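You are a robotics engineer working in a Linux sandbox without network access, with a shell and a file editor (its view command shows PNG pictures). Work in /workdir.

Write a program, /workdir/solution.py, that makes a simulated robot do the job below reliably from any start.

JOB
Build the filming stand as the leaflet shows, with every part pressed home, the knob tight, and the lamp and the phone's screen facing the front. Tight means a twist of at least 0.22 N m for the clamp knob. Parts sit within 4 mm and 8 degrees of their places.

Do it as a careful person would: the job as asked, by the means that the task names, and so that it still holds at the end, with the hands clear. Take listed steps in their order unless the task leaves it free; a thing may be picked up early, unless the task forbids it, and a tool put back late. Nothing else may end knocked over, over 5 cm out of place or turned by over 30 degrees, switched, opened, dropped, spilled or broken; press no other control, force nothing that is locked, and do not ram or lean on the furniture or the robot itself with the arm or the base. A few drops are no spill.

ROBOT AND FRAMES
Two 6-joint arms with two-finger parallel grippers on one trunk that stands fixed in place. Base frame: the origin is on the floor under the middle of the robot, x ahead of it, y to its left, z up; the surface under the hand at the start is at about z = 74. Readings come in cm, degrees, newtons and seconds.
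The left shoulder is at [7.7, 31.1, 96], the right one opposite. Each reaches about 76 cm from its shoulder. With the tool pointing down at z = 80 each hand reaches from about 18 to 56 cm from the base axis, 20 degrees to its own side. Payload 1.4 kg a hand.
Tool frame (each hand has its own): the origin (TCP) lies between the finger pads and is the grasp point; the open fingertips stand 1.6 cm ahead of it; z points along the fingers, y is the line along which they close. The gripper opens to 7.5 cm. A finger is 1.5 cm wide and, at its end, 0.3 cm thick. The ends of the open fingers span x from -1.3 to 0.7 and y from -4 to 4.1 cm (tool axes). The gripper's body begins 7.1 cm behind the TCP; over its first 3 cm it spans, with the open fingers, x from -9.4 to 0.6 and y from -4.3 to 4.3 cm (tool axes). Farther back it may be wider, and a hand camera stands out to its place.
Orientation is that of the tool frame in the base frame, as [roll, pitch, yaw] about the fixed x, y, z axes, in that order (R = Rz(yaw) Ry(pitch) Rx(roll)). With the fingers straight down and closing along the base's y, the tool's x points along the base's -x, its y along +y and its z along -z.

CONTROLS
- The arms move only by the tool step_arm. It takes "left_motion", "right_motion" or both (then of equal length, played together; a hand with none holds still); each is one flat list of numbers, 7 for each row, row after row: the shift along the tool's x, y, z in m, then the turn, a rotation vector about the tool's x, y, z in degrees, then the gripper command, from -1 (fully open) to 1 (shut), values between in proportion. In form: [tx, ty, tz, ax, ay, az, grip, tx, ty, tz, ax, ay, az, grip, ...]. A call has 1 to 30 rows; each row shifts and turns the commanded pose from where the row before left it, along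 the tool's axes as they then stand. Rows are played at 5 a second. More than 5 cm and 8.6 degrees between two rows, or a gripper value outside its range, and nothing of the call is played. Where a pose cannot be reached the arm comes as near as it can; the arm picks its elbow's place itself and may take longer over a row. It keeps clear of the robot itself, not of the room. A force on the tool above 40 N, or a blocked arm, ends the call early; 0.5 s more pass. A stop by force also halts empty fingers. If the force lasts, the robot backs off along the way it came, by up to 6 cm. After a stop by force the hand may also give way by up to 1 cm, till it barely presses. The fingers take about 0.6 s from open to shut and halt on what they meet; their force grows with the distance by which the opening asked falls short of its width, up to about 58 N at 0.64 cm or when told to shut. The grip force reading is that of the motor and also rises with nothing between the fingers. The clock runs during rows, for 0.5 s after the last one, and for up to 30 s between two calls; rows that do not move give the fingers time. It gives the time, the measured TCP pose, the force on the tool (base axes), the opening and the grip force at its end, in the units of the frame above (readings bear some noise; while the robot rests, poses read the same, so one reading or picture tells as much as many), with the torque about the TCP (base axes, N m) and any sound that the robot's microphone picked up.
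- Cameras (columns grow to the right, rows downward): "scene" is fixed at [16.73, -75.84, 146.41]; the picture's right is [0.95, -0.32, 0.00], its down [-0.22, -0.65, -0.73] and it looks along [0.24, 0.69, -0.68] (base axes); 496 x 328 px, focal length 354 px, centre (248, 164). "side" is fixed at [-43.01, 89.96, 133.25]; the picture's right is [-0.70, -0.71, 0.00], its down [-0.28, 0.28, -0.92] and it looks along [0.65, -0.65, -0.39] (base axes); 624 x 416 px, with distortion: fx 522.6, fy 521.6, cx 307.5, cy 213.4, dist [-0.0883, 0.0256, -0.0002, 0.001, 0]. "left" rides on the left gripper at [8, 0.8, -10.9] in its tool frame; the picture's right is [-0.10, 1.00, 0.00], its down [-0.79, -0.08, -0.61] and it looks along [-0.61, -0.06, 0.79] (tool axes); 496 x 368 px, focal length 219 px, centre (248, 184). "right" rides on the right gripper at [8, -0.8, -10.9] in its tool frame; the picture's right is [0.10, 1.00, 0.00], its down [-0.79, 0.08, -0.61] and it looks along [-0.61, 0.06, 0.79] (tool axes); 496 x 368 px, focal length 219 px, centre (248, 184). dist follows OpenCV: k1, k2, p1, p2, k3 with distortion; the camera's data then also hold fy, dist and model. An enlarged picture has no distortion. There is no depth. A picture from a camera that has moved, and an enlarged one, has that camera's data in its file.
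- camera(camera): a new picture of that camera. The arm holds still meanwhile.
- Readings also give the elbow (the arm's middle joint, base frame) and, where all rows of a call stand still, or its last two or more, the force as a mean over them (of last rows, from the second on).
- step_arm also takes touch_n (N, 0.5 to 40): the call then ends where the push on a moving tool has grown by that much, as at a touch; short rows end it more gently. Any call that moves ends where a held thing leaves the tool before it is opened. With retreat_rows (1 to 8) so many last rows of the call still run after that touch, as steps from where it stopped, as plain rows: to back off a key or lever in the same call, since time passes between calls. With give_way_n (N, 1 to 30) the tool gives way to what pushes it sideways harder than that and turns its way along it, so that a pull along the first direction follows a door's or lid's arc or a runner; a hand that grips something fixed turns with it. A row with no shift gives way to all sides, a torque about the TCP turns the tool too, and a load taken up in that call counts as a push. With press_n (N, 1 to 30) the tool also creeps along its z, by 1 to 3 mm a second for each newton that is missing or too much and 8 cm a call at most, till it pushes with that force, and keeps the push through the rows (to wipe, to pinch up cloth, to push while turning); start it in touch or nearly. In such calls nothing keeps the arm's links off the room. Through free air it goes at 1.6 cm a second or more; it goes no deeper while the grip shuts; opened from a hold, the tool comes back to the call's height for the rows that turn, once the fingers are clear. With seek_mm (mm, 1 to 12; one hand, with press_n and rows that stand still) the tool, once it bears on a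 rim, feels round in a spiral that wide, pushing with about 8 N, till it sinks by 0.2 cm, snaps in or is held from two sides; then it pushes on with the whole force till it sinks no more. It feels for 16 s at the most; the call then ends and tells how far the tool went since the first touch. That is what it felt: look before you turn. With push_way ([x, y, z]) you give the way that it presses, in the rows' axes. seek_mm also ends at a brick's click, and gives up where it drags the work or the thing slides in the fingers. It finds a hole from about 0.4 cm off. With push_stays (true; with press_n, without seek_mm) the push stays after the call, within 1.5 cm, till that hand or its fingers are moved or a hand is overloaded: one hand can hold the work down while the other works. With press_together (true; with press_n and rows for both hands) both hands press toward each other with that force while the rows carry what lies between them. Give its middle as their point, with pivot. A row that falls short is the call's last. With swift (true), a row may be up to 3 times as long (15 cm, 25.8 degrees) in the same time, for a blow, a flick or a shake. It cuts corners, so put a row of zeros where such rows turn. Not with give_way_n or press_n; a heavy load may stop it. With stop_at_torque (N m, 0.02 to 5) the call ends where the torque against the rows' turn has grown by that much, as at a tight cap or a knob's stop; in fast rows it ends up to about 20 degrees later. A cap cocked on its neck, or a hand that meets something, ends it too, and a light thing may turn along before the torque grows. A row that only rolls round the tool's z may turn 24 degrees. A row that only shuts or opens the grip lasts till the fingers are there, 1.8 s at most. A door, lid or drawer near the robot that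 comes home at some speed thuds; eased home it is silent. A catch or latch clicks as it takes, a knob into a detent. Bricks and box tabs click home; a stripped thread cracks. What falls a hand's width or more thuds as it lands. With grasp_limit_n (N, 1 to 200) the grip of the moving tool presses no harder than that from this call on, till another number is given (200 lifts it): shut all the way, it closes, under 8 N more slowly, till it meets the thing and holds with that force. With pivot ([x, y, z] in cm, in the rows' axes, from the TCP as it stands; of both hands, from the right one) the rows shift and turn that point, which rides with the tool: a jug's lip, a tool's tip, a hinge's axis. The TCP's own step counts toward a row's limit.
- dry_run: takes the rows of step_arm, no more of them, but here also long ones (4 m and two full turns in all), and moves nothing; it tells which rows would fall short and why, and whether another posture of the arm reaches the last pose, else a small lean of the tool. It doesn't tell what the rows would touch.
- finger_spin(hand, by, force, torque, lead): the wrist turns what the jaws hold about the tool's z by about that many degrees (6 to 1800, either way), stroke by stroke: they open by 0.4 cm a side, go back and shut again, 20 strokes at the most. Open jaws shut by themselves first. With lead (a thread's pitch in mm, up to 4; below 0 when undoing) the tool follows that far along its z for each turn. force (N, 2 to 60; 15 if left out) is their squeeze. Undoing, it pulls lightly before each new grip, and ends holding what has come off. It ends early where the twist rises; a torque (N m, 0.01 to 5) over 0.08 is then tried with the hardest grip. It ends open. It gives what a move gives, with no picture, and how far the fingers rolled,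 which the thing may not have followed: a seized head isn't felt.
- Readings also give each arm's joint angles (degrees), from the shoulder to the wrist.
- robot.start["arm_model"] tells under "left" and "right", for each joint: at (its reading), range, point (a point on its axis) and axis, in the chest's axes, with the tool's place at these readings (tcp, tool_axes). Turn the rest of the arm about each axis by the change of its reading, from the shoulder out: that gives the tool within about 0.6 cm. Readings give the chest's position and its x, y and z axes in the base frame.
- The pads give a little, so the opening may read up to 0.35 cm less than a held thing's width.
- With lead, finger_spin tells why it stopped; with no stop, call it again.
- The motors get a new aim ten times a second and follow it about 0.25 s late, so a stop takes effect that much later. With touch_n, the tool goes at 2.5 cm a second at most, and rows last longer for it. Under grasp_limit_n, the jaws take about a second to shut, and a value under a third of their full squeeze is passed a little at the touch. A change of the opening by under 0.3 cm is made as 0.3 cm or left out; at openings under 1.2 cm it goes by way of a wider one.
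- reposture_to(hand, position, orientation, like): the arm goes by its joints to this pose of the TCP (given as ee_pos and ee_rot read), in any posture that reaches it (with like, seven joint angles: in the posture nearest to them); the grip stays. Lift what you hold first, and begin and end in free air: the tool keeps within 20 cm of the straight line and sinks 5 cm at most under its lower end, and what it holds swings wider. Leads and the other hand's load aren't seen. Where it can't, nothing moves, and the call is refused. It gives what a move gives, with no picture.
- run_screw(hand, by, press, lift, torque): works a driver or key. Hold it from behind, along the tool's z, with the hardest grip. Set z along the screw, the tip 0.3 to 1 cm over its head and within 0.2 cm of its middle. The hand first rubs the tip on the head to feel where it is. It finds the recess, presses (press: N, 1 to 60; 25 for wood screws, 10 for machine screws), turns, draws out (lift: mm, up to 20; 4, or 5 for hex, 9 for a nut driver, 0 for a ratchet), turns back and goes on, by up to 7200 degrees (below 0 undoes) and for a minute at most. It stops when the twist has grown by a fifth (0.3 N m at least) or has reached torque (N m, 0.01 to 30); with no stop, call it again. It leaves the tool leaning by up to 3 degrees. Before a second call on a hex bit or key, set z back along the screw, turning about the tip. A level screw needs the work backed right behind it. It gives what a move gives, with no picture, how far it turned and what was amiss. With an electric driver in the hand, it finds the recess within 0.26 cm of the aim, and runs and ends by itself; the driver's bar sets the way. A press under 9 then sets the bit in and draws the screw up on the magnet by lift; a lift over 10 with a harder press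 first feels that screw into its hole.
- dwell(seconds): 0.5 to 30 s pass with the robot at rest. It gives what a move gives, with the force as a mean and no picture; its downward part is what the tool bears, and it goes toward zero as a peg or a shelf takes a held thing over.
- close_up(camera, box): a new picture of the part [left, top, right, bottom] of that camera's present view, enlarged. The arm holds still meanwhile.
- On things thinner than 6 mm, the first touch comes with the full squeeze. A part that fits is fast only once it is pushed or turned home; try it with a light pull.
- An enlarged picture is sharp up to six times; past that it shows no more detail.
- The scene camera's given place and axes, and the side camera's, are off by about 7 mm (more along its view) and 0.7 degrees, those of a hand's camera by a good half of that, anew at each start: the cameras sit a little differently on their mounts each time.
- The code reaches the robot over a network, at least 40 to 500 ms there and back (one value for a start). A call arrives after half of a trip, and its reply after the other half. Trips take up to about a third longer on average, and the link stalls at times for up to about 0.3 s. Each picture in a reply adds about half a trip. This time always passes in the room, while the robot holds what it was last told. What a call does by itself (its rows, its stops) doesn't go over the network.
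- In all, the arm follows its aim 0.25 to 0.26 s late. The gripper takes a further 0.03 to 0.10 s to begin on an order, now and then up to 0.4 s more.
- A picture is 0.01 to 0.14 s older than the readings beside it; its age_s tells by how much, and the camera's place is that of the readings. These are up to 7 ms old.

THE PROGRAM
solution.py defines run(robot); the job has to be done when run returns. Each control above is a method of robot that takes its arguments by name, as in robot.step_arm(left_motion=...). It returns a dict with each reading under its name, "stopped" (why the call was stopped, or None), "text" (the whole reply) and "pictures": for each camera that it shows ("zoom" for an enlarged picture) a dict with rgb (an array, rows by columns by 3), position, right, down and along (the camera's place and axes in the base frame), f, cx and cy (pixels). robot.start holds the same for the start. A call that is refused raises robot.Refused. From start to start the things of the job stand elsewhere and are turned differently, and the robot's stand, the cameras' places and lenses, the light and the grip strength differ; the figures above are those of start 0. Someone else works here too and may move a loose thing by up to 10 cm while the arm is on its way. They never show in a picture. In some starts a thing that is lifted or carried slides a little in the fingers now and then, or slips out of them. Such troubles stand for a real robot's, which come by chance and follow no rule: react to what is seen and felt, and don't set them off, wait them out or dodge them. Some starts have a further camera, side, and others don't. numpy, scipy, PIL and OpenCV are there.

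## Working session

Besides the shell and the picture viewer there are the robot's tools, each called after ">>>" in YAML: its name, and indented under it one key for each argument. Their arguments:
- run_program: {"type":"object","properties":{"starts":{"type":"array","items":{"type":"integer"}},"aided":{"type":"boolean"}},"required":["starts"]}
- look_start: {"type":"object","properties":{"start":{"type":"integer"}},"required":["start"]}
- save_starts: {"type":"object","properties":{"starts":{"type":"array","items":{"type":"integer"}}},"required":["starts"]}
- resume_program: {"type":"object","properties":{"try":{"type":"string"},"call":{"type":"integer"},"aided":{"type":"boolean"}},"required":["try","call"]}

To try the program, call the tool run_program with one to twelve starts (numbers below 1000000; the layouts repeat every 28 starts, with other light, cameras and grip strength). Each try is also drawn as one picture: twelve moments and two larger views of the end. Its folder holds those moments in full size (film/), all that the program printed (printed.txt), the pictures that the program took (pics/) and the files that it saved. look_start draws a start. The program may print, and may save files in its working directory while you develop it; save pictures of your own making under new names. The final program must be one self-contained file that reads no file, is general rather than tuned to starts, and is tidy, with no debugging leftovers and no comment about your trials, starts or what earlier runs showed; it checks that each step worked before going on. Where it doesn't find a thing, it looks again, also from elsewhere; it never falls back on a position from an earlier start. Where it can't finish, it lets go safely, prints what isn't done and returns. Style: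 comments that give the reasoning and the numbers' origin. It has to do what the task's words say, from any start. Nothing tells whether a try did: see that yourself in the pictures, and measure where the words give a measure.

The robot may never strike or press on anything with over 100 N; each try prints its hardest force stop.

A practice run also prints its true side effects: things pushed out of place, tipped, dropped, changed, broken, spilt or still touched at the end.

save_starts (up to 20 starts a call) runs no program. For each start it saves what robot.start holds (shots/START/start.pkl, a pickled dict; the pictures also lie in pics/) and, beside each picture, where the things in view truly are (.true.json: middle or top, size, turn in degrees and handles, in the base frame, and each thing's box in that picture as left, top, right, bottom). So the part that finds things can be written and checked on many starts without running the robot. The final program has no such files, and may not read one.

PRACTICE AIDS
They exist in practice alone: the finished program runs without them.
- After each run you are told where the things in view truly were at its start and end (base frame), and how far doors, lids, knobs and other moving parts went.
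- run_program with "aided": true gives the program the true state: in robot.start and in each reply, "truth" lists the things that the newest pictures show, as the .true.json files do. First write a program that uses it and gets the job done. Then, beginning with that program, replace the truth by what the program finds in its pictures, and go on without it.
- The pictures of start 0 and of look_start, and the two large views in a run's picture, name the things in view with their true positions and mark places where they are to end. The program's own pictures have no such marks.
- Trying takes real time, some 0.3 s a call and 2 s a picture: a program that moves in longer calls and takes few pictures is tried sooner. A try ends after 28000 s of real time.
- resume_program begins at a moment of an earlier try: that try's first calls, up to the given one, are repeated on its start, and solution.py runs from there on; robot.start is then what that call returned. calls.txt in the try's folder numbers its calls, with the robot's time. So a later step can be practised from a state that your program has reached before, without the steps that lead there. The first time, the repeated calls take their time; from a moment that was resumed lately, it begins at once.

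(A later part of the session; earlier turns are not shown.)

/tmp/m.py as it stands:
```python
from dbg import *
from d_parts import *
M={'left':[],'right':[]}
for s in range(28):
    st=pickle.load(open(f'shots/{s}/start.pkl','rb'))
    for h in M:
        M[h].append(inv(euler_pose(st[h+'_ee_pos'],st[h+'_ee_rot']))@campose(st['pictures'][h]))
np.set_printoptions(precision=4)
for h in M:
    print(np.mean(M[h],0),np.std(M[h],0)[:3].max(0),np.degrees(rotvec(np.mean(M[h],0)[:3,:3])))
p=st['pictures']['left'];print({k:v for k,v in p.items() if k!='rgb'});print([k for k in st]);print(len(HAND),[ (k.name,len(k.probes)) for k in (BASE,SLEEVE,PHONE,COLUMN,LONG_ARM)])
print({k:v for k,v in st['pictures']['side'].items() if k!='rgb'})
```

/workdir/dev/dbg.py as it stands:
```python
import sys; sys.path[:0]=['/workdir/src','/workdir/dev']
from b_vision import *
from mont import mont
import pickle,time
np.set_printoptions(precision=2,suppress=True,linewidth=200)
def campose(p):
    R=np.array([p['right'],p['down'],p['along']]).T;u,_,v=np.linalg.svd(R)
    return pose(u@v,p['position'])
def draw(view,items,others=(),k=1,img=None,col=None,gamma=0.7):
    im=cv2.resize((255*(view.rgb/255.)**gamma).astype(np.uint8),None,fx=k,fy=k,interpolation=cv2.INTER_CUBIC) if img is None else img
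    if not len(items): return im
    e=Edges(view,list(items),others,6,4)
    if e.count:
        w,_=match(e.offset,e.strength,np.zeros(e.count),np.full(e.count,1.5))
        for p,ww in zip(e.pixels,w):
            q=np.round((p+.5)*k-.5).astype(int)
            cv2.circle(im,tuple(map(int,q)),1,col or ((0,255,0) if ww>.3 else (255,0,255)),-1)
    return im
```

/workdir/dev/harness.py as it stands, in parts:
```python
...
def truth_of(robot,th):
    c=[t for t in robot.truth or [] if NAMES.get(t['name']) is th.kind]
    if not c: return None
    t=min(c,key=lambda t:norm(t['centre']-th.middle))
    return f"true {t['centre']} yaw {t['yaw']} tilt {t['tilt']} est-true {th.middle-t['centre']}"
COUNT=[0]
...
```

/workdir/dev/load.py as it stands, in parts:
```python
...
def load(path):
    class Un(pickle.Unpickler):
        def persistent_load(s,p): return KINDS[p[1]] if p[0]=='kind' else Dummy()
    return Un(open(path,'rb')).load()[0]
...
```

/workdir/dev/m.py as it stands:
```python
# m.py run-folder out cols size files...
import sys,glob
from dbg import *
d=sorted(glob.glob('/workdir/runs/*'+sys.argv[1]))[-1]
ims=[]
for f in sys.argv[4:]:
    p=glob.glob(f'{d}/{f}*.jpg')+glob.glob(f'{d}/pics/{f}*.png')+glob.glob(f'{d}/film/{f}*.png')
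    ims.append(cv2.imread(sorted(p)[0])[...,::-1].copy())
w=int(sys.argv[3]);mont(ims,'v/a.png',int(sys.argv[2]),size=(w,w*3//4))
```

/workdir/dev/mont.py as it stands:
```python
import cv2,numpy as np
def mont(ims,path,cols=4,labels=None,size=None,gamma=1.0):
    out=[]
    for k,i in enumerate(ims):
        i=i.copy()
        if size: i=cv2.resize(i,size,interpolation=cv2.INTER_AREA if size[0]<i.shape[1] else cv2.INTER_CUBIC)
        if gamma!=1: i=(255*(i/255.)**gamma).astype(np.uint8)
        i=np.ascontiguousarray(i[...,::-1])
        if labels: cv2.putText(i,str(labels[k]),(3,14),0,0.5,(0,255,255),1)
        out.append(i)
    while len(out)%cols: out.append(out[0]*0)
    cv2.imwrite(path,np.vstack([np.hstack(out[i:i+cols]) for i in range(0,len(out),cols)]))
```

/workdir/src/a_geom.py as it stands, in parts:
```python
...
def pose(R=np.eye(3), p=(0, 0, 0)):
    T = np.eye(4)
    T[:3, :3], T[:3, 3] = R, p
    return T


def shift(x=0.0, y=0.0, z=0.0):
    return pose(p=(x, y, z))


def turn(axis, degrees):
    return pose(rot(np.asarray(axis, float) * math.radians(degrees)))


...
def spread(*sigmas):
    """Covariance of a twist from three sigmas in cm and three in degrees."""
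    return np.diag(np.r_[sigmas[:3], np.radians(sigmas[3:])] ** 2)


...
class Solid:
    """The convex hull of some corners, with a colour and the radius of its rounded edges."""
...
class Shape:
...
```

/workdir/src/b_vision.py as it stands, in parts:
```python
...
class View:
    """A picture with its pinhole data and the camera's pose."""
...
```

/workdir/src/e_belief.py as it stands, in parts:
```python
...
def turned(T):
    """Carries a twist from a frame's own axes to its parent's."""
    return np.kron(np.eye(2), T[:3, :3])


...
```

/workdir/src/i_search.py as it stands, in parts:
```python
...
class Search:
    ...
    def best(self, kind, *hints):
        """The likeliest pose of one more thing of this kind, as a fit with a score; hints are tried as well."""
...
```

```bash
cd /workdir && ./l2 70 "STEP windscreen" "settle\|cands\|^    \|^  o.*\] \(sle\|short\|long\|med\|col\|base\|cla\|shu\|cra\|lamp\|pho\|mic\)" 150 | sed 's/yaw.*tilt/t/; s/est-true/e/' | awk '/STEP over/{exit} {print}' | sed -n '13,200p' | grep -v "width\|direct\|CHECK" | cut -c1-125 | awk 'NR<26 || /PUT|GRASP|tap|sink|push|high/'; sed -n '/^def leaflet/,/^$/p' src/h_plan.py
```

```text
 o235 [1056] windscreen sup .70 n 73 d [-.04 .18 -.02 .62 -.11 -.06] true [32.6, -16.0, 88.1] t 24 e [-.37 -.02 .09]
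 o236 [1058] windscreen sup .66 n 108 d [-.09 .18 .07 .3 -.12 -.61] true [32.5, -16.0, 88.1] t 24 e [-.26 -.01 .09]
 [1074 t=1997.8] step_arm {} stopped: stopped in row 1 (left hand): the held thing left the tool; the commanded pose is now t
 o237 [1077] windscreen sup .56 n 54 d [-.14 -.1 -.53 3.28 8.14 -3.2] true [32.8, -16.1, 87.6] t 21 e [-.34 -.02 .04]
 in hand [.54 .06 .47 -.68 9.19 -.09]
 o238 [1079] windscreen sup .50 n 49 d [. .02 .01 .13 -.39 .18] true [37.9, 19.4, 91.2] t 8 e [-.22 -.05 -.02]
[1079 t=2013 cpu=126] FIT left cost 1.2 slant 24 short .0
 o239 [1080] windscreen sup .59 n 16 d [-.48 .9 .29 20.41 11.25 -.98] true [37.9, 19.4, 91.2] t 8 e [-.05 -.23 -.15]
 o240 [1083] windscreen sup .69 n 31 d [-1.82 3.35 .41 25.25 15.57 -2.44] true [38.1, 19.5, 90.1] t 32 e [-.53 .51 -.1]
 o241 [1089] windscreen sup .46 n 18 d [-.7 -3.21 3.86 -.06 -.1 .15] true [38.4, 18.7, 90.0] t 62 e [-.54 .72 -.4]
 o242 [1090] windscreen sup .39 n 14 d [-.9 -3.06 .83 .28 -.74 -1.05] true [38.4, 18.7, 90.0] t 62 e [-.52 .6 -.22]
 o243 [1091] windscreen sup .68 n 27 d [-.69 1.11 -.53 -2.99 -1.08 -.08] true [38.4, 18.7, 90.0] t 62 e [-.88 1.21 -.59]
 tap[1095] aim [.01 -.01] hover [.19 .01] land [-.25 .02] h -.84 rot [-.3 .9 .6]
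 [1101 t=2052 cpu=128] sink off [.18 .23 -.11 .35 -.3 .84] h -.11
 o245 [1105] windscreen sup .04 n 147 d [.07 .01 .03 -.17 .3 -.08] true [46.2, 11.0, 76.1] t 89 e [-8.39 8.11 10.14]
 o247 [1109] windscreen sup .39 n 144 d [-.15 .04 1. -3.76 -3.94 2.8] true [46.2, 11.0, 76.1] t 89 e [-8.65 8.26 11.06]
 [1109 t=2067 cpu=129] left high .93 true [46.2, 11.0, 76.1] t 89 e [-8.65 8.26 11.06]
[1109 t=2067 cpu=130] GRASP windscreen left cost 1.0 slant 15 at [37.5 19.3 87.2] grip [-.03 .12 3.19]
 o248 [1111] windscreen sup .22 n 174 d [-.26 -.08 -.23 -.13 .4 .05] true [46.2, 11.0, 76.1] t 89 e [-8.65 8.26 11.06]
[1111 t=2074 cpu=130] SAYS Trying again: the windscreen is not where it was.
[1114 t=2079 cpu=130] STEP windscreen 
 o250 [1117] windscreen sup .38 n 144 d [-.15 .09 1.09 -3.45 -3.99 1.69] true [46.2, 11.0, 76.1] t 89 e [-8.66 8.3 11.12]
 [1117 t=2084 cpu=131] left high .99 true [46.2, 11.0, 76.1] t 89 e [-8.66 8.3 11.12]
[1117 t=2084 cpu=132] GRASP windscreen left cost 1.0 slant 15 at [37.5 19.3 87.2] grip [-.03 .12 3.19]
 o251 [1119] windscreen sup .24 n 174 d [-.24 -.01 -.16 -.19 .41 .47] true [46.2, 11.0, 76.1] t 89 e [-8.66 8.3 11.12]
[1126 t=2108 cpu=133] GRASP windscreen left cost 15.0 slant 16 at [45.9 11.1 76.3] grip [-.67 -.18 1.24]
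[1137 t=2124 cpu=138] PUT [35.09 -13.71 76.2]
[1144 t=2143 cpu=140] GRASP windscreen right cost 6.1 slant 0 at [33.6 -14.8 76.2] grip [-.68 -.18 1.3]
[1161 t=2179 cpu=146] PUT [35.03 -15.13 76.2]
[1168 t=2192 cpu=147] GRASP windscreen right cost 5.8 slant 0 at [33.2 -16.2 76.2] grip [-.68 -.18 1.3]
[1176 t=2202 cpu=152] PUT [31.78 -14.68 76.19]
[1183 t=2217 cpu=153] GRASP windscreen right cost 5.7 slant 0 at [31.7 -16.7 76.2] grip [-.68 -.18 1.3]
[1191 t=2226 cpu=158] PUT [31.91 -16.21 76.19]
[1198 t=2243 cpu=159] GRASP windscreen right cost 5.8 slant 30 at [29.8 -15.3 76.2] grip [-.59 -.16 .95]
[1215 t=2270 cpu=160] GRASP windscreen left cost 5.0 slant 58 at [47.4 -4.1 100.4] grip [. . 3.2]
 tap[1259] aim [-.01 -.] hover [-.03 -.05] land [-.06 -.01] h -.48 rot [-.3 .1 -.1]
 [1262 t=2341 cpu=163] sink off [-.07 -.03 .24 -.38 .04 -.09] h .24
 [1266 t=2346 cpu=163] push snap True lever 4.0
 [1270 t=2349 cpu=163] left high -.01 true [38.2, 19.0, 86.1] t 0 e [-.4 .1 .12]
def leaflet(base, placed):
    """The leaflet's steps in their order: each part's kind and its goal. placed: the parts already on."""
    yield REMOTE, Goal(base, shift(*FRAME, 1.2), 0.6, "slide", 0.5)
    yield COLUMN, Goal(base, shift(*SOCKET, 1.2), 2.2, "press")
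    column = placed[COLUMN]
    for k, (kind, direction) in enumerate(((SHORT_ARM, 180), (LONG_ARM, 0), (MEDIUM_ARM, -90))):
        # The column has a collar up to 2.6 cm, a shaft up to 13.8 and a stud of 1.8; sleeves are 1.8 cm high, hubs 2.
        z, squared = 2.6 + 3.8 * k, nearest(column, base.T)
        yield SLEEVE, Goal(column, squared @ shift(z=z), 13.8 - z, "slide", max(0, 9 - z), 1.8)
        yield kind, Goal(column, squared @ shift(z=z + 1.8) @ turn(Z, direction), 12.0 - z, "slide", max(0, 7 - z), 1.8)
    yield KNOB, Goal(column, shift(z=14.0), 1.6, "turn")
    for kind, arm, length in ((CRADLE, MEDIUM_ARM, 8.0), (LAMP, LONG_ARM, 11.5), (MICROPHONE, SHORT_ARM, 7.5)):
        facing = 90 * round(heading((inv(placed[arm].T) @ base.T)[:, 0]) / 90)
        yield kind, Goal(placed[arm], shift(length, 0, 0.6) @ turn(Z, facing), 1.4, "press")
    yield PHONE, Goal(placed[CRADLE], nearest(placed[CRADLE], base.T) @ shift(z=1.75), 1.65, "slide")
    yield WINDSCREEN, Goal(placed[MICROPHONE], shift(z=3.28), 2.82, "press")
```

```bash
cd /workdir && ./py dev/m.py start70 4 330 o235 o236 o237 o238 o239 o240 o241 o243; cp v/a.png v/b.png; ./py dev/m.py start74 4 330 o250 o254 o255 o256; ./py -c "
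import cv2,numpy as np
cv2.imwrite('v/a.png',np.vstack([cv2.imread('v/b.png'),cv2.imread('v/a.png')]))"; grep -n "^1221\|^1240\|^1244" runs/042_start74/calls.txt | cut -c1-300
```

```text
1221:1221 2128.4 s step_arm
1240:1240 2148.3 s close_up
1244:1244 2153.5 s step_arm
```

View /workdir/v/a.png

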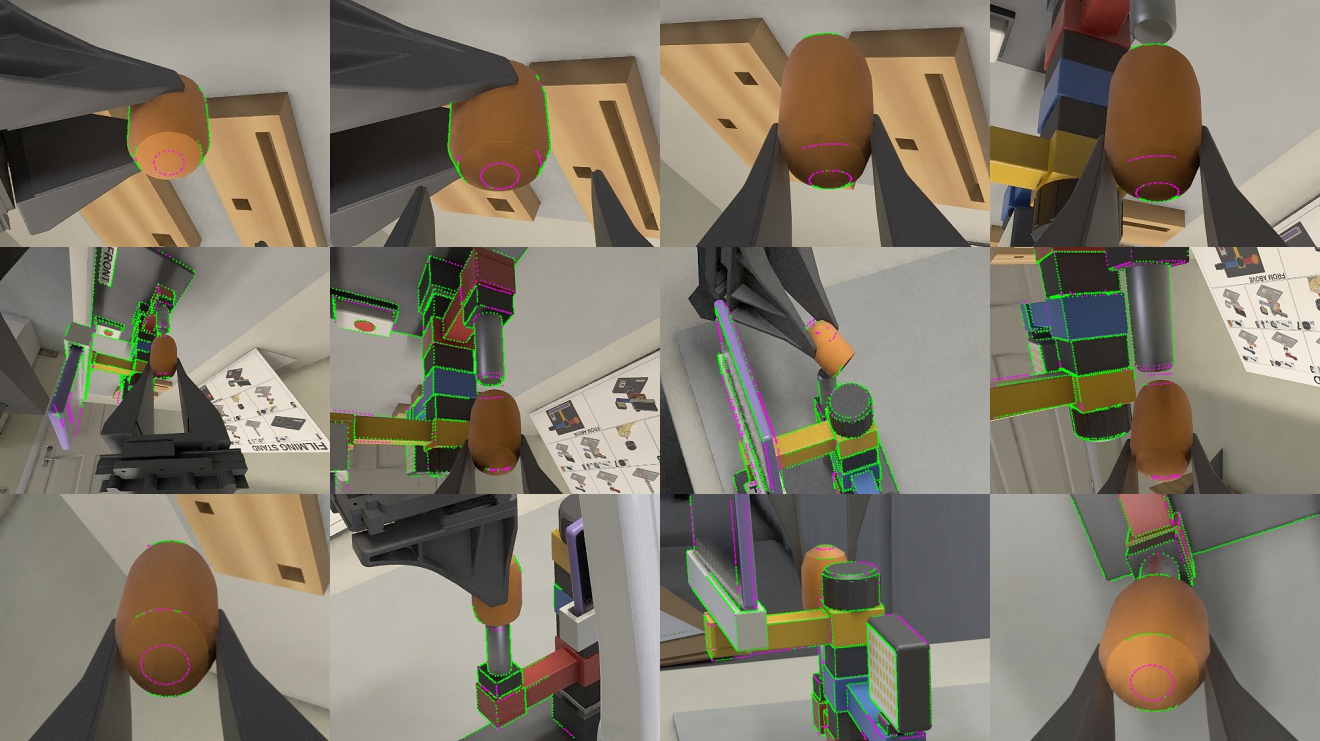

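```bash
cd /workdir && sed -n '/^class Solid/,$p' src/a_geom.py | head -150; cat dev/dbg.py | head -40
```

```text
class Solid:
    """The convex hull of some corners, with a colour and the radius of its rounded edges."""

    def __init__(self, corners, colour, radius=0.0):
        self.corners, self.colour, self.radius = np.asarray(corners, float), colour, radius
        hull = ConvexHull(self.corners)
        self.planes = hull.equations[np.unique(hull.equations.round(4) + 0.0, axis=0, return_index=True)[1]]
        self.edges, self.triangles = [], list(zip(self.corners[hull.simplices], hull.equations[:, :3]))
        for i, (facet, others) in enumerate(zip(hull.simplices, hull.neighbors)):
            for k, j in enumerate(others):
                n1, n2 = hull.equations[i, :3], hull.equations[j, :3]
                if i < j and n1 @ n2 < 0.9995:
                    self.edges.append((*self.corners[np.delete(facet, k)], n1, n2))


def box(wide, deep, z0, z1, colour, at=(0, 0), radius=0.0):
    return [Solid([(at[0] + i * wide / 2, at[1] + j * deep / 2, z)
                   for i in (-1, 1) for j in (-1, 1) for z in (z0, z1)], colour, radius)]


def walls(outer, inner, z0, z1, colour, at=(0, 0)):
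    """Four mitred walls round a rectangular hole."""
    ring = [(-1, -1), (1, -1), (1, 1), (-1, 1), (-1, -1)]
    return [Solid([(at[0] + i * w / 2, at[1] + j * d / 2, z) for i, j in pair for w, d in (outer, inner)
                   for z in (z0, z1)], colour) for pair in zip(ring, ring[1:])]


def lathe(profile, colour, at=(0, 0), sides=24):
    """A convex body of revolution from (radius, height) pairs."""
    angles = (np.arange(sides) + 0.5) * 2 * math.pi / sides
    return [Solid([(at[0] + r * math.cos(a), at[1] + r * math.sin(a), z) for r, z in profile for a in angles], colour)]


def moved(solids, T):
    return [Solid(apply(T, s.corners), s.colour, s.radius) for s in solids]


def surface(solids, spacing):
    """Points on the outside of some solids, their normals and their colours; corners and edges come first."""
    rows = []
    for index, solid in enumerate(solids):
        for corners, normal in solid.triangles:
            n = math.ceil(1.5 * np.linalg.norm(corners - corners[[1, 2, 0]], axis=1).max() / spacing)
            weights = np.array([(i, j, n - i - j) for i in range(n + 1) for j in range(n + 1 - i)]) / n
            points = weights @ corners
            faces = (np.abs(points @ solid.planes[:, :3].T + solid.planes[:, 3]) < 1e-3).sum(1)
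            rows.append(np.c_[points, np.tile(np.r_[normal, index], (len(points), 1)), np.minimum(faces, 3)])
    rows = np.vstack(rows)
    rows = rows[np.argsort(-rows[:, 7], kind="stable")]
    for solid in solids:
        rows = rows[((rows[:, :3] + 0.01 * rows[:, 3:6]) @ solid.planes[:, :3].T + solid.planes[:, 3]).max(1) > 1e-3]
    tree, covered, keep = cKDTree(rows[:, :3]), np.zeros(len(rows), bool), []
    for i in range(len(rows)):
        if not covered[i]:
            keep.append(i)
            covered[tree.query_ball_point(rows[i, :3], 0.75 * spacing)] = True
    return rows[keep, :3], rows[keep, 3:6], np.array([solids[int(i)].colour for i in rows[keep, 6]])


class Shape:
    def __init__(self, solids, step=0.12, trusted=lambda points: True):
        """step: the spacing of the edge points, or None for a shape that only hides or blocks. trusted: which of them to keep."""
        self.solids, self.step = solids, step
        self.planes = np.vstack([s.planes for s in solids])
        self.first = np.cumsum([0] + [len(s.planes) for s in solids[:-1]])
        self.corners = np.vstack([s.corners for s in solids])
        self.low, self.high = self.corners.min(0), self.corners.max(0)
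        self.middle = (self.low + self.high) / 2
        self.reach = float(np.linalg.norm(self.corners - self.middle, axis=1).max())
        if step:
            self._sample_edges(trusted)

    def depths(self, points):
        """Signed distance (a lower bound outside) of each point to each solid."""
        return np.maximum.reduceat(points @ self.planes[:, :3].T + self.planes[:, 3], self.first, axis=-1)

    def distance(self, points):
        return self.depths(points).min(-1)

    def _sample_edges(self, trusted):
        rows = []
        for index, solid in enumerate(self.solids):
            for a, b, n1, n2 in solid.edges:
                length = norm(b - a)
                margin = min(solid.radius + 0.3 * self.step, length / 2)
                count = max(1, round((length - 2 * margin) / self.step))
                for t in margin + (np.arange(count) + 0.5) / count * (length - 2 * margin):
                    rows.append(np.r_[a + (b - a) * t / length, (b - a) / length, n1, n2, solid.radius, index])
        rows = np.array(rows)
        # An edge of one solid is an edge of the whole only where the material round it
        # is neither all solid nor a flat face of one colour.
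        point, along, n1 = rows[:, :3], rows[:, 3:6], rows[:, 6:9]
        angles = (np.arange(16) + 0.37) * math.pi / 8
        ring = point[:, None] + 0.012 * (np.cos(angles)[:, None] * n1[:, None]
                                         + np.sin(angles)[:, None] * cross(along, n1)[:, None])
        inside = self.depths(ring) < 0
        filled = inside.any(2).sum(1)
        own = inside[np.arange(len(rows)), :, rows[:, 13].astype(int)].sum(1)
        colours = np.array([s.colour for s in self.solids])
        mixed = (inside.any(1) & (colours[None] != colours[rows[:, 13].astype(int), None])).any(1)
        rows = rows[(filled < 16) & ((filled != 8) | (own == filled) | mixed) & trusted(point)]
        joined = (self.depths(rows[:, :3]) < 0.005).sum(1) > 1
        # Where solids meet, the edge is sharp and its own two faces say nothing of what is seen.
        rows[joined, 12] = 0
        self.point, self.along, self.n1, self.n2 = rows[:, :3], rows[:, 3:6], rows[:, 6:9], rows[:, 9:12]
        self.radius, self.joined = rows[:, 12], joined
        self.colour = colours[rows[:, 13].astype(int)]
        self.crease = (self.n1 * self.n2).sum(1) < 0.87

    def hides(self, points, eye, slack=0.03):
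        """Which points have this shape between them and the eye (all in the shape's frame)."""
        ray = eye - points
        length = np.linalg.norm(ray, axis=1, keepdims=True)
        height = points @ self.planes[:, :3].T + self.planes[:, 3]
        slope = (ray / length) @ self.planes[:, :3].T
        slope[np.abs(slope) < 1e-9] = 1e-9
        t = -height / slope
        enter = np.maximum.reduceat(np.where(slope < 0, t, -1e9), self.first, axis=1)
        leave = np.minimum.reduceat(np.where(slope > 0, t, 1e9), self.first, axis=1)
        return (np.minimum(leave, length) - np.maximum(enter, 0) > slack).any(1)

    def outline(self, eye, stride=1):
        """Edge points seen from the eye: places, directions, outward normals of the silhouette, indices."""
        i = np.arange(0, len(self.point), stride)
        sight = eye - self.point[i]
        front1, front2 = (sight * self.n1[i]).sum(1) > 0, (sight * self.n2[i]).sum(1) > 0
        rim = front1 != front2
        keep = rim | (front1 & self.crease[i] & (self.radius[i] < 0.15))
        i, sight, rim = i[keep], sight[keep], rim[keep]
        keep = ~self.hides(self.point[i], eye)
        i, sight, rim = i[keep], sight[keep], rim[keep]
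        mean = self.n1[i] + self.n2[i]
        out = unit(cross(self.along[i], sight))
        out *= np.where((out * mean).sum(1) < 0, -1, 1)[:, None]
        # A rounded edge shows as the silhouette of a cylinder that lies inside the sharp corner.
        points = self.point[i] + self.radius[i, None] * (np.where(rim[:, None], out, unit(mean)) - mean)
        return points, self.along[i], out * (rim & ~self.joined[i])[:, None], i
import sys; sys.path[:0]=['/workdir/src','/workdir/dev']
from b_vision import *
from mont import mont
import pickle,time
np.set_printoptions(precision=2,suppress=True,linewidth=200)
def campose(p):
    R=np.array([p['right'],p['down'],p['along']]).T;u,_,v=np.linalg.svd(R)
    return pose(u@v,p['position'])
def draw(view,items,others=(),k=1,img=None,col=None,gamma=0.7):
    im=cv2.resize((255*(view.rgb/255.)**gamma).astype(np.uint8),None,fx=k,fy=k,interpolation=cv2.INTER_CUBIC) if img is None else img
    if not len(items): return im
    e=Edges(view,list(items),others,6,4)
    if e.count:
        w,_=match(e.offset,e.strength,np.zeros(e.count),np.full(e.count,1.5))
        for p,ww in zip(e.pixels,w):
            q=np.round((p+.5)*k-.5).astype(int)
            cv2.circle(im,tuple(map(int,q)),1,col or ((0,255,0) if ww>.3 else (255,0,255)),-1)
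    return im
```

```bash
cd /workdir && cat > dev/w1.py <<'E'
from offline import *
import json,glob
def V(run,n):
    f=glob.glob(f'/workdir/runs/{run}/pics/{n:03d}_*.png')[0];p=json.load(open(f[:-3]+'json'));p['rgb']=cv2.imread(f)[...,::-1].copy();return View(p,campose(p))
if __name__=='__main__':
  ims=[]
  for run,n in (('042_start70',1058),('042_start70',1077),('042_start70',1089),('042_start74',1196),('042_start74',1222),('042_start74',1238),('042_start74',1239),('042_start74',1203)):
    v=V(run,n);hsv=cv2.cvtColor(v.rgb,cv2.COLOR_RGB2HSV);m=(hsv[...,1]>130)&(hsv[...,0]<16)&(hsv[...,0]>7)
    m=cv2.morphologyEx(np.uint8(m),cv2.MORPH_OPEN,np.ones((9,9)));_,_,st,_=cv2.connectedComponentsWithStats(m);x,y,w,h,_=st[1+st[1:,4].argmax()]
    r=int(max(w,h)*.65);c=cv2.getRectSubPix(v.rgb,(2*r,2*r),(float(x+w/2),float(y+h/2)));ims.append(cv2.resize((255*(c/255)**.6).astype(np.uint8),(300,300),interpolation=cv2.INTER_CUBIC))
  mont(ims,'v/a.png',4)
E
./py dev/w1.py
```

```text
Traceback (most recent call last):
  File "/workdir/dev/w1.py", line 8, in <module>
    v=V(run,n);hsv=cv2.cvtColor(v.rgb,cv2.COLOR_RGB2HSV);m=(hsv[...,1]>130)&(hsv[...,0]<16)&(hsv[...,0]>7)
  File "/workdir/dev/w1.py", line 4, in V
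    f=glob.glob(f'/workdir/runs/{run}/pics/{n:03d}_*.png')[0];p=json.load(open(f[:-3]+'json'));p['rgb']=cv2.imread(f)[...,::-1].copy();return View(p,campose(p))
      ~~~~~~~~~~~~~~~~~~~~~~~~~~~~~~~~~~~~~~~~~~~~~~~~~~~~^^^
IndexError: list index out of range
```

View /workdir/v/a.png

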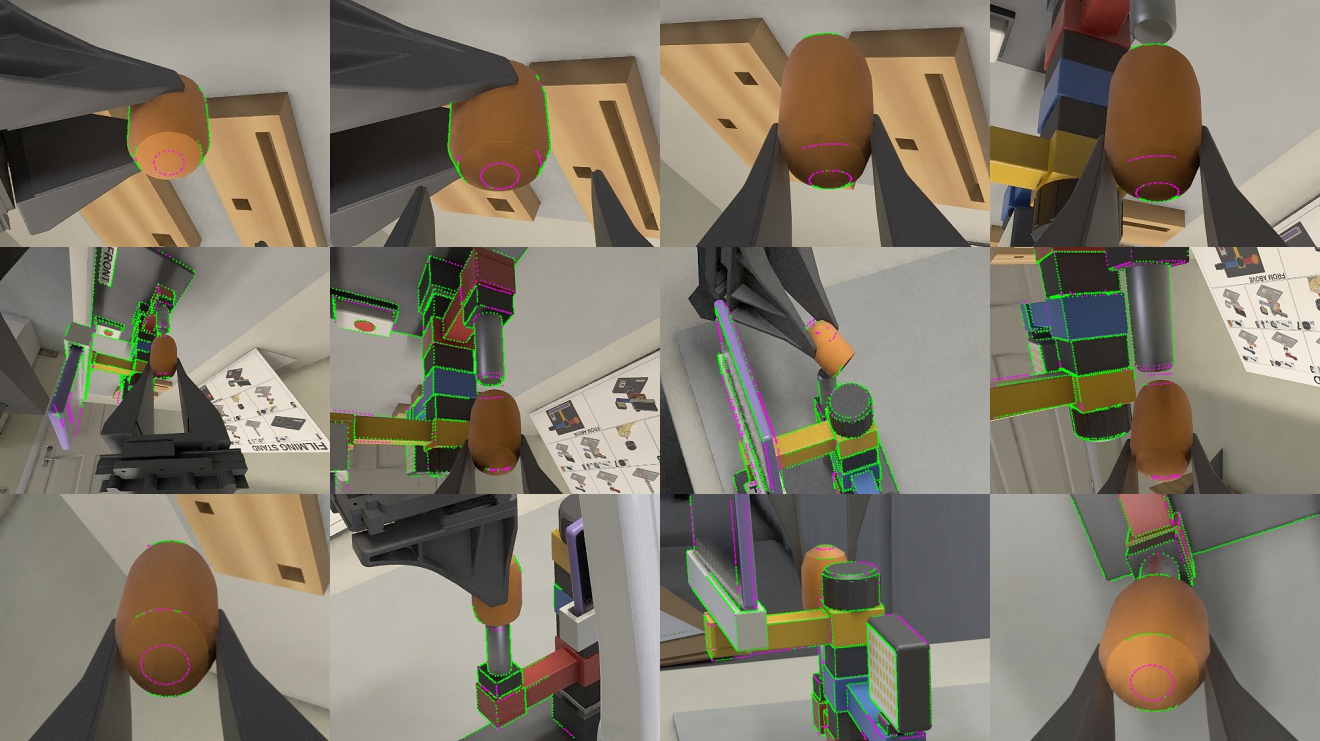

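```bash
cd /workdir && ls runs/042_start70/pics/*.png | wc -l; ls runs/042_start70/pics/*.png | sed 's,.*/,,' | sort -n | tail -3; grep -n "^\(1058\|1077\) " runs/042_start70/calls.txt; ls runs/04[0]_start18/pics/*.png | sed 's,.*/,,' | sort -n | tr '\n' ' ' | cut -c1-600; grep "windscreen sup" runs/040_start18/log.txt | cut -c1-50
```

```text
297
1340_zoom.png
1342_zoom.png
1343_zoom.png
1058:1058 1977.6 s close_up
1077:1077 2007.1 s close_up
882_zoom.png 886_zoom.png 888_zoom.png 897_zoom.png 899_zoom.png 901_zoom.png 903_zoom.png 923_zoom.png 925_zoom.png 926_zoom.png 929_zoom.png 933_zoom.png 934_zoom.png 935_zoom.png 952_zoom.png 953_zoom.png 955_zoom.png 969_zoom.png 970_zoom.png 
  o181 [821] windscreen sup 0.77 n 129 d [-0.54  0
  o182 [823] windscreen sup 0.64 n 166 d [ 0.09 -0
  o183 [832] windscreen sup 0.50 n 49 d [ 0.01 -0.
  o184 [834] windscreen sup 0.55 n 49 d [ 0.06  0.
  o185 [836] windscreen sup 0.62 n 52 d [0.07 0.07
  o186 [838] windscreen sup 0.61 n 100 d [ 0.1   0
  o187 [857] windscreen sup 0.42 n 52 d [0.13 0.12
  o188 [859] windscreen sup 0.44 n 52 d [-0.02  0.
  o189 [860] windscreen sup 0.41 n 21 d [ 0.05  0.
  o190 [863] windscreen sup 0.47 n 52 d [-0.03 -0.
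  o191 [867] windscreen sup 0.00 n 0 d [0. 0. 0. 0
  o192 [868] windscreen sup 0.02 n 19 d [ 0.16 -0.
  o193 [869] windscreen sup 0.48 n 52 d [-0.03 -0.
  o195 [887] windscreen sup 0.69 n 180 d [-0.02 -0
  o196 [889] windscreen sup 0.73 n 174 d [-0.01  0
  o198 [904] windscreen sup 0.73 n 174 d [-0.03 -0
```

```bash
cd /workdir && ./py - <<'E'
s=open('dev/w1.py').read()
s=s.replace("f=glob.glob(f'/workdir/runs/{run}/pics/{n:03d}_*.png')[0];","calls=[int(l.split()[0]) for l in open(f'/workdir/runs/{run}/calls.txt') if 'close_up' in l];f=sorted(glob.glob(f'/workdir/runs/{run}/pics/*_zoom.png'),key=lambda f:int(f.split('/')[-1][:-9]))[calls.index(n)];")
open('dev/w1.py','w').write(s)
E
./py dev/w1.py
```

```text
(no output)
```

View /workdir/v/a.png

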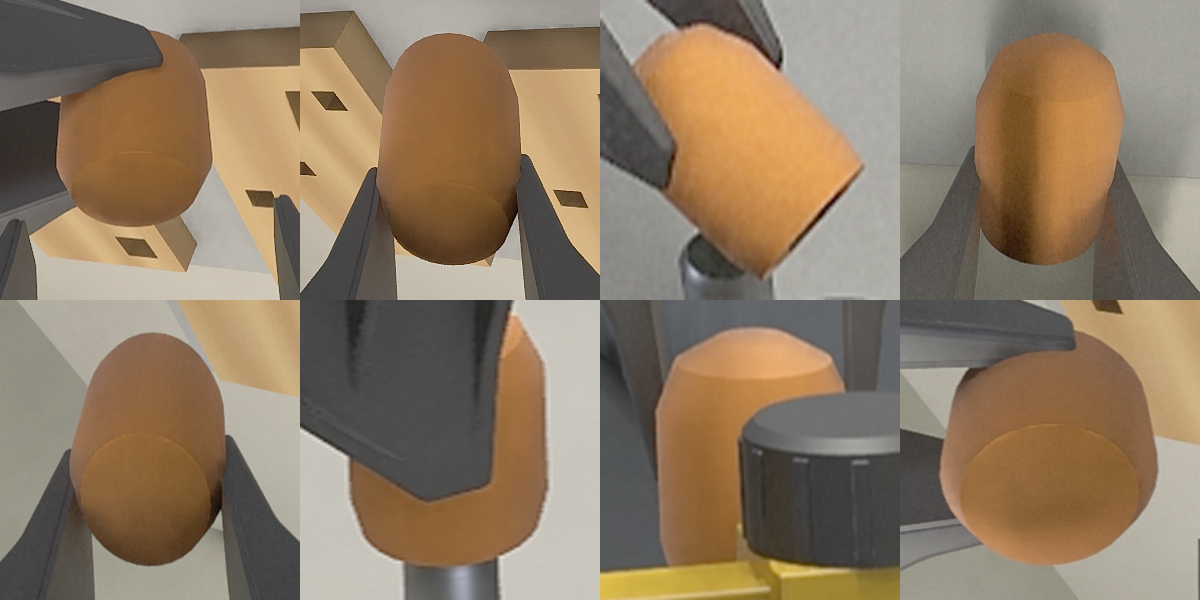

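```bash
cd /workdir && cat > dev/w2.py <<'E'
from w1 import *
from scipy.optimize import least_squares
from scipy.spatial.transform import Rotation as Ro
base=WINDSCREEN.shape.solids[0].corners-[0,0,2]
def sq(s): return Shape([Solid(base*s,'orange')],.06)
cases=(('042_start70',1077,2.56),('042_start74',1196,2.52),('042_start74',1222,2.56),('042_start74',1240,2.56),('042_start70',1079,2.56))
for run,n,w in cases:
    v=V(run,n);hsv=cv2.cvtColor(v.rgb,cv2.COLOR_RGB2HSV);m=(hsv[...,1]>120)&(hsv[...,0]<17)&(hsv[...,0]>6)
    m=cv2.morphologyEx(np.uint8(m),cv2.MORPH_OPEN,np.ones((9,9)));_,lab,st,cen=cv2.connectedComponentsWithStats(m)
    side='right' if n==1196 else 'left';sg=1 if side=='left' else -1
    mount=pose(np.array([[-.1*sg,1,0],[-.79,-.08*sg,-.61],[-.61,-.06*sg,.79]]).T,[8,.8*sg,-10.9]);u,_,vt=np.linalg.svd(mount[:3,:3]);mount[:3,:3]=u@vt
    tool=v.camera@inv(mount)
    G={1077:(25,1.2),1196:(-90,.7),1222:(0,1.7),1240:(0,1.7),1079:(25,1.2)}[n]
    out=[]
    for s in ((1,.7,1),(1,.76,1),(1,.8,1),(1,.85,1),(1.06,.76,1),(1.06,.8,1),(1.06,.8,1.06),(1.1,.8,1.1)):
        S=sq(np.array(s));best=None
        for a in (G[0],-G[0],G[0]-10,-G[0]+10):
            T=tool@shift(z=G[1])@turn(Y,180+a)
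            f=fit([v],[(S,np.eye(4))],T,turned(tool)@spread(.5,.3,.5,3,8,3)@turned(tool).T)
            if best is None or f.support>best.support: best=f
        L=inv(tool)@best.T;out.append(f'{best.support:.2f}[{L[0,3]:.1f} {L[2,3]:.1f} {math.degrees(math.atan2(L[0,2],-L[2,2])):.0f}]')
    print(n,*out)
E
./py dev/w2.py
```

```text
1077 0.37[0.9 0.3 -21] 0.52[0.6 0.7 -19] 0.61[0.1 1.3 -15] 0.64[-0.2 1.7 -17] 0.51[0.7 0.6 -21] 0.56[-0.1 1.6 -16] 0.51[0.3 1.3 -20] 0.51[0.4 1.3 -21]
1196 0.37[0.8 1.2 89] 0.51[1.0 -0.2 -111] 0.50[0.7 0.3 -107] 0.62[1.0 0.8 89] 0.46[0.9 -0.1 -107] 0.53[0.7 0.2 -106] 0.51[0.6 0.3 -109] 0.46[0.5 0.4 -110]
1222 0.47[1.7 0.2 11] 0.61[1.3 0.7 5] 0.73[1.0 1.2 1] 0.67[0.7 1.7 -1] 0.53[1.2 0.8 8] 0.64[1.0 1.2 5] 0.61[0.9 1.3 6] 0.54[1.0 1.3 11]
1240 0.28[0.2 2.4 1] 0.32[0.8 1.4 7] 0.35[1.1 1.0 8] 0.37[1.6 0.4 -4] 0.30[0.7 1.6 9] 0.23[1.2 1.0 -5] 0.27[1.1 1.1 13] 0.28[0.6 1.4 4]
1079 0.50[1.2 -0.2 3] 0.57[0.7 0.5 -4] 0.60[0.2 1.0 -15] 0.69[-0.2 1.7 -17] 0.55[0.6 0.6 -4] 0.59[0.3 1.1 -8] 0.56[0.3 1.2 -6] 0.55[0.4 1.3 -21]
```

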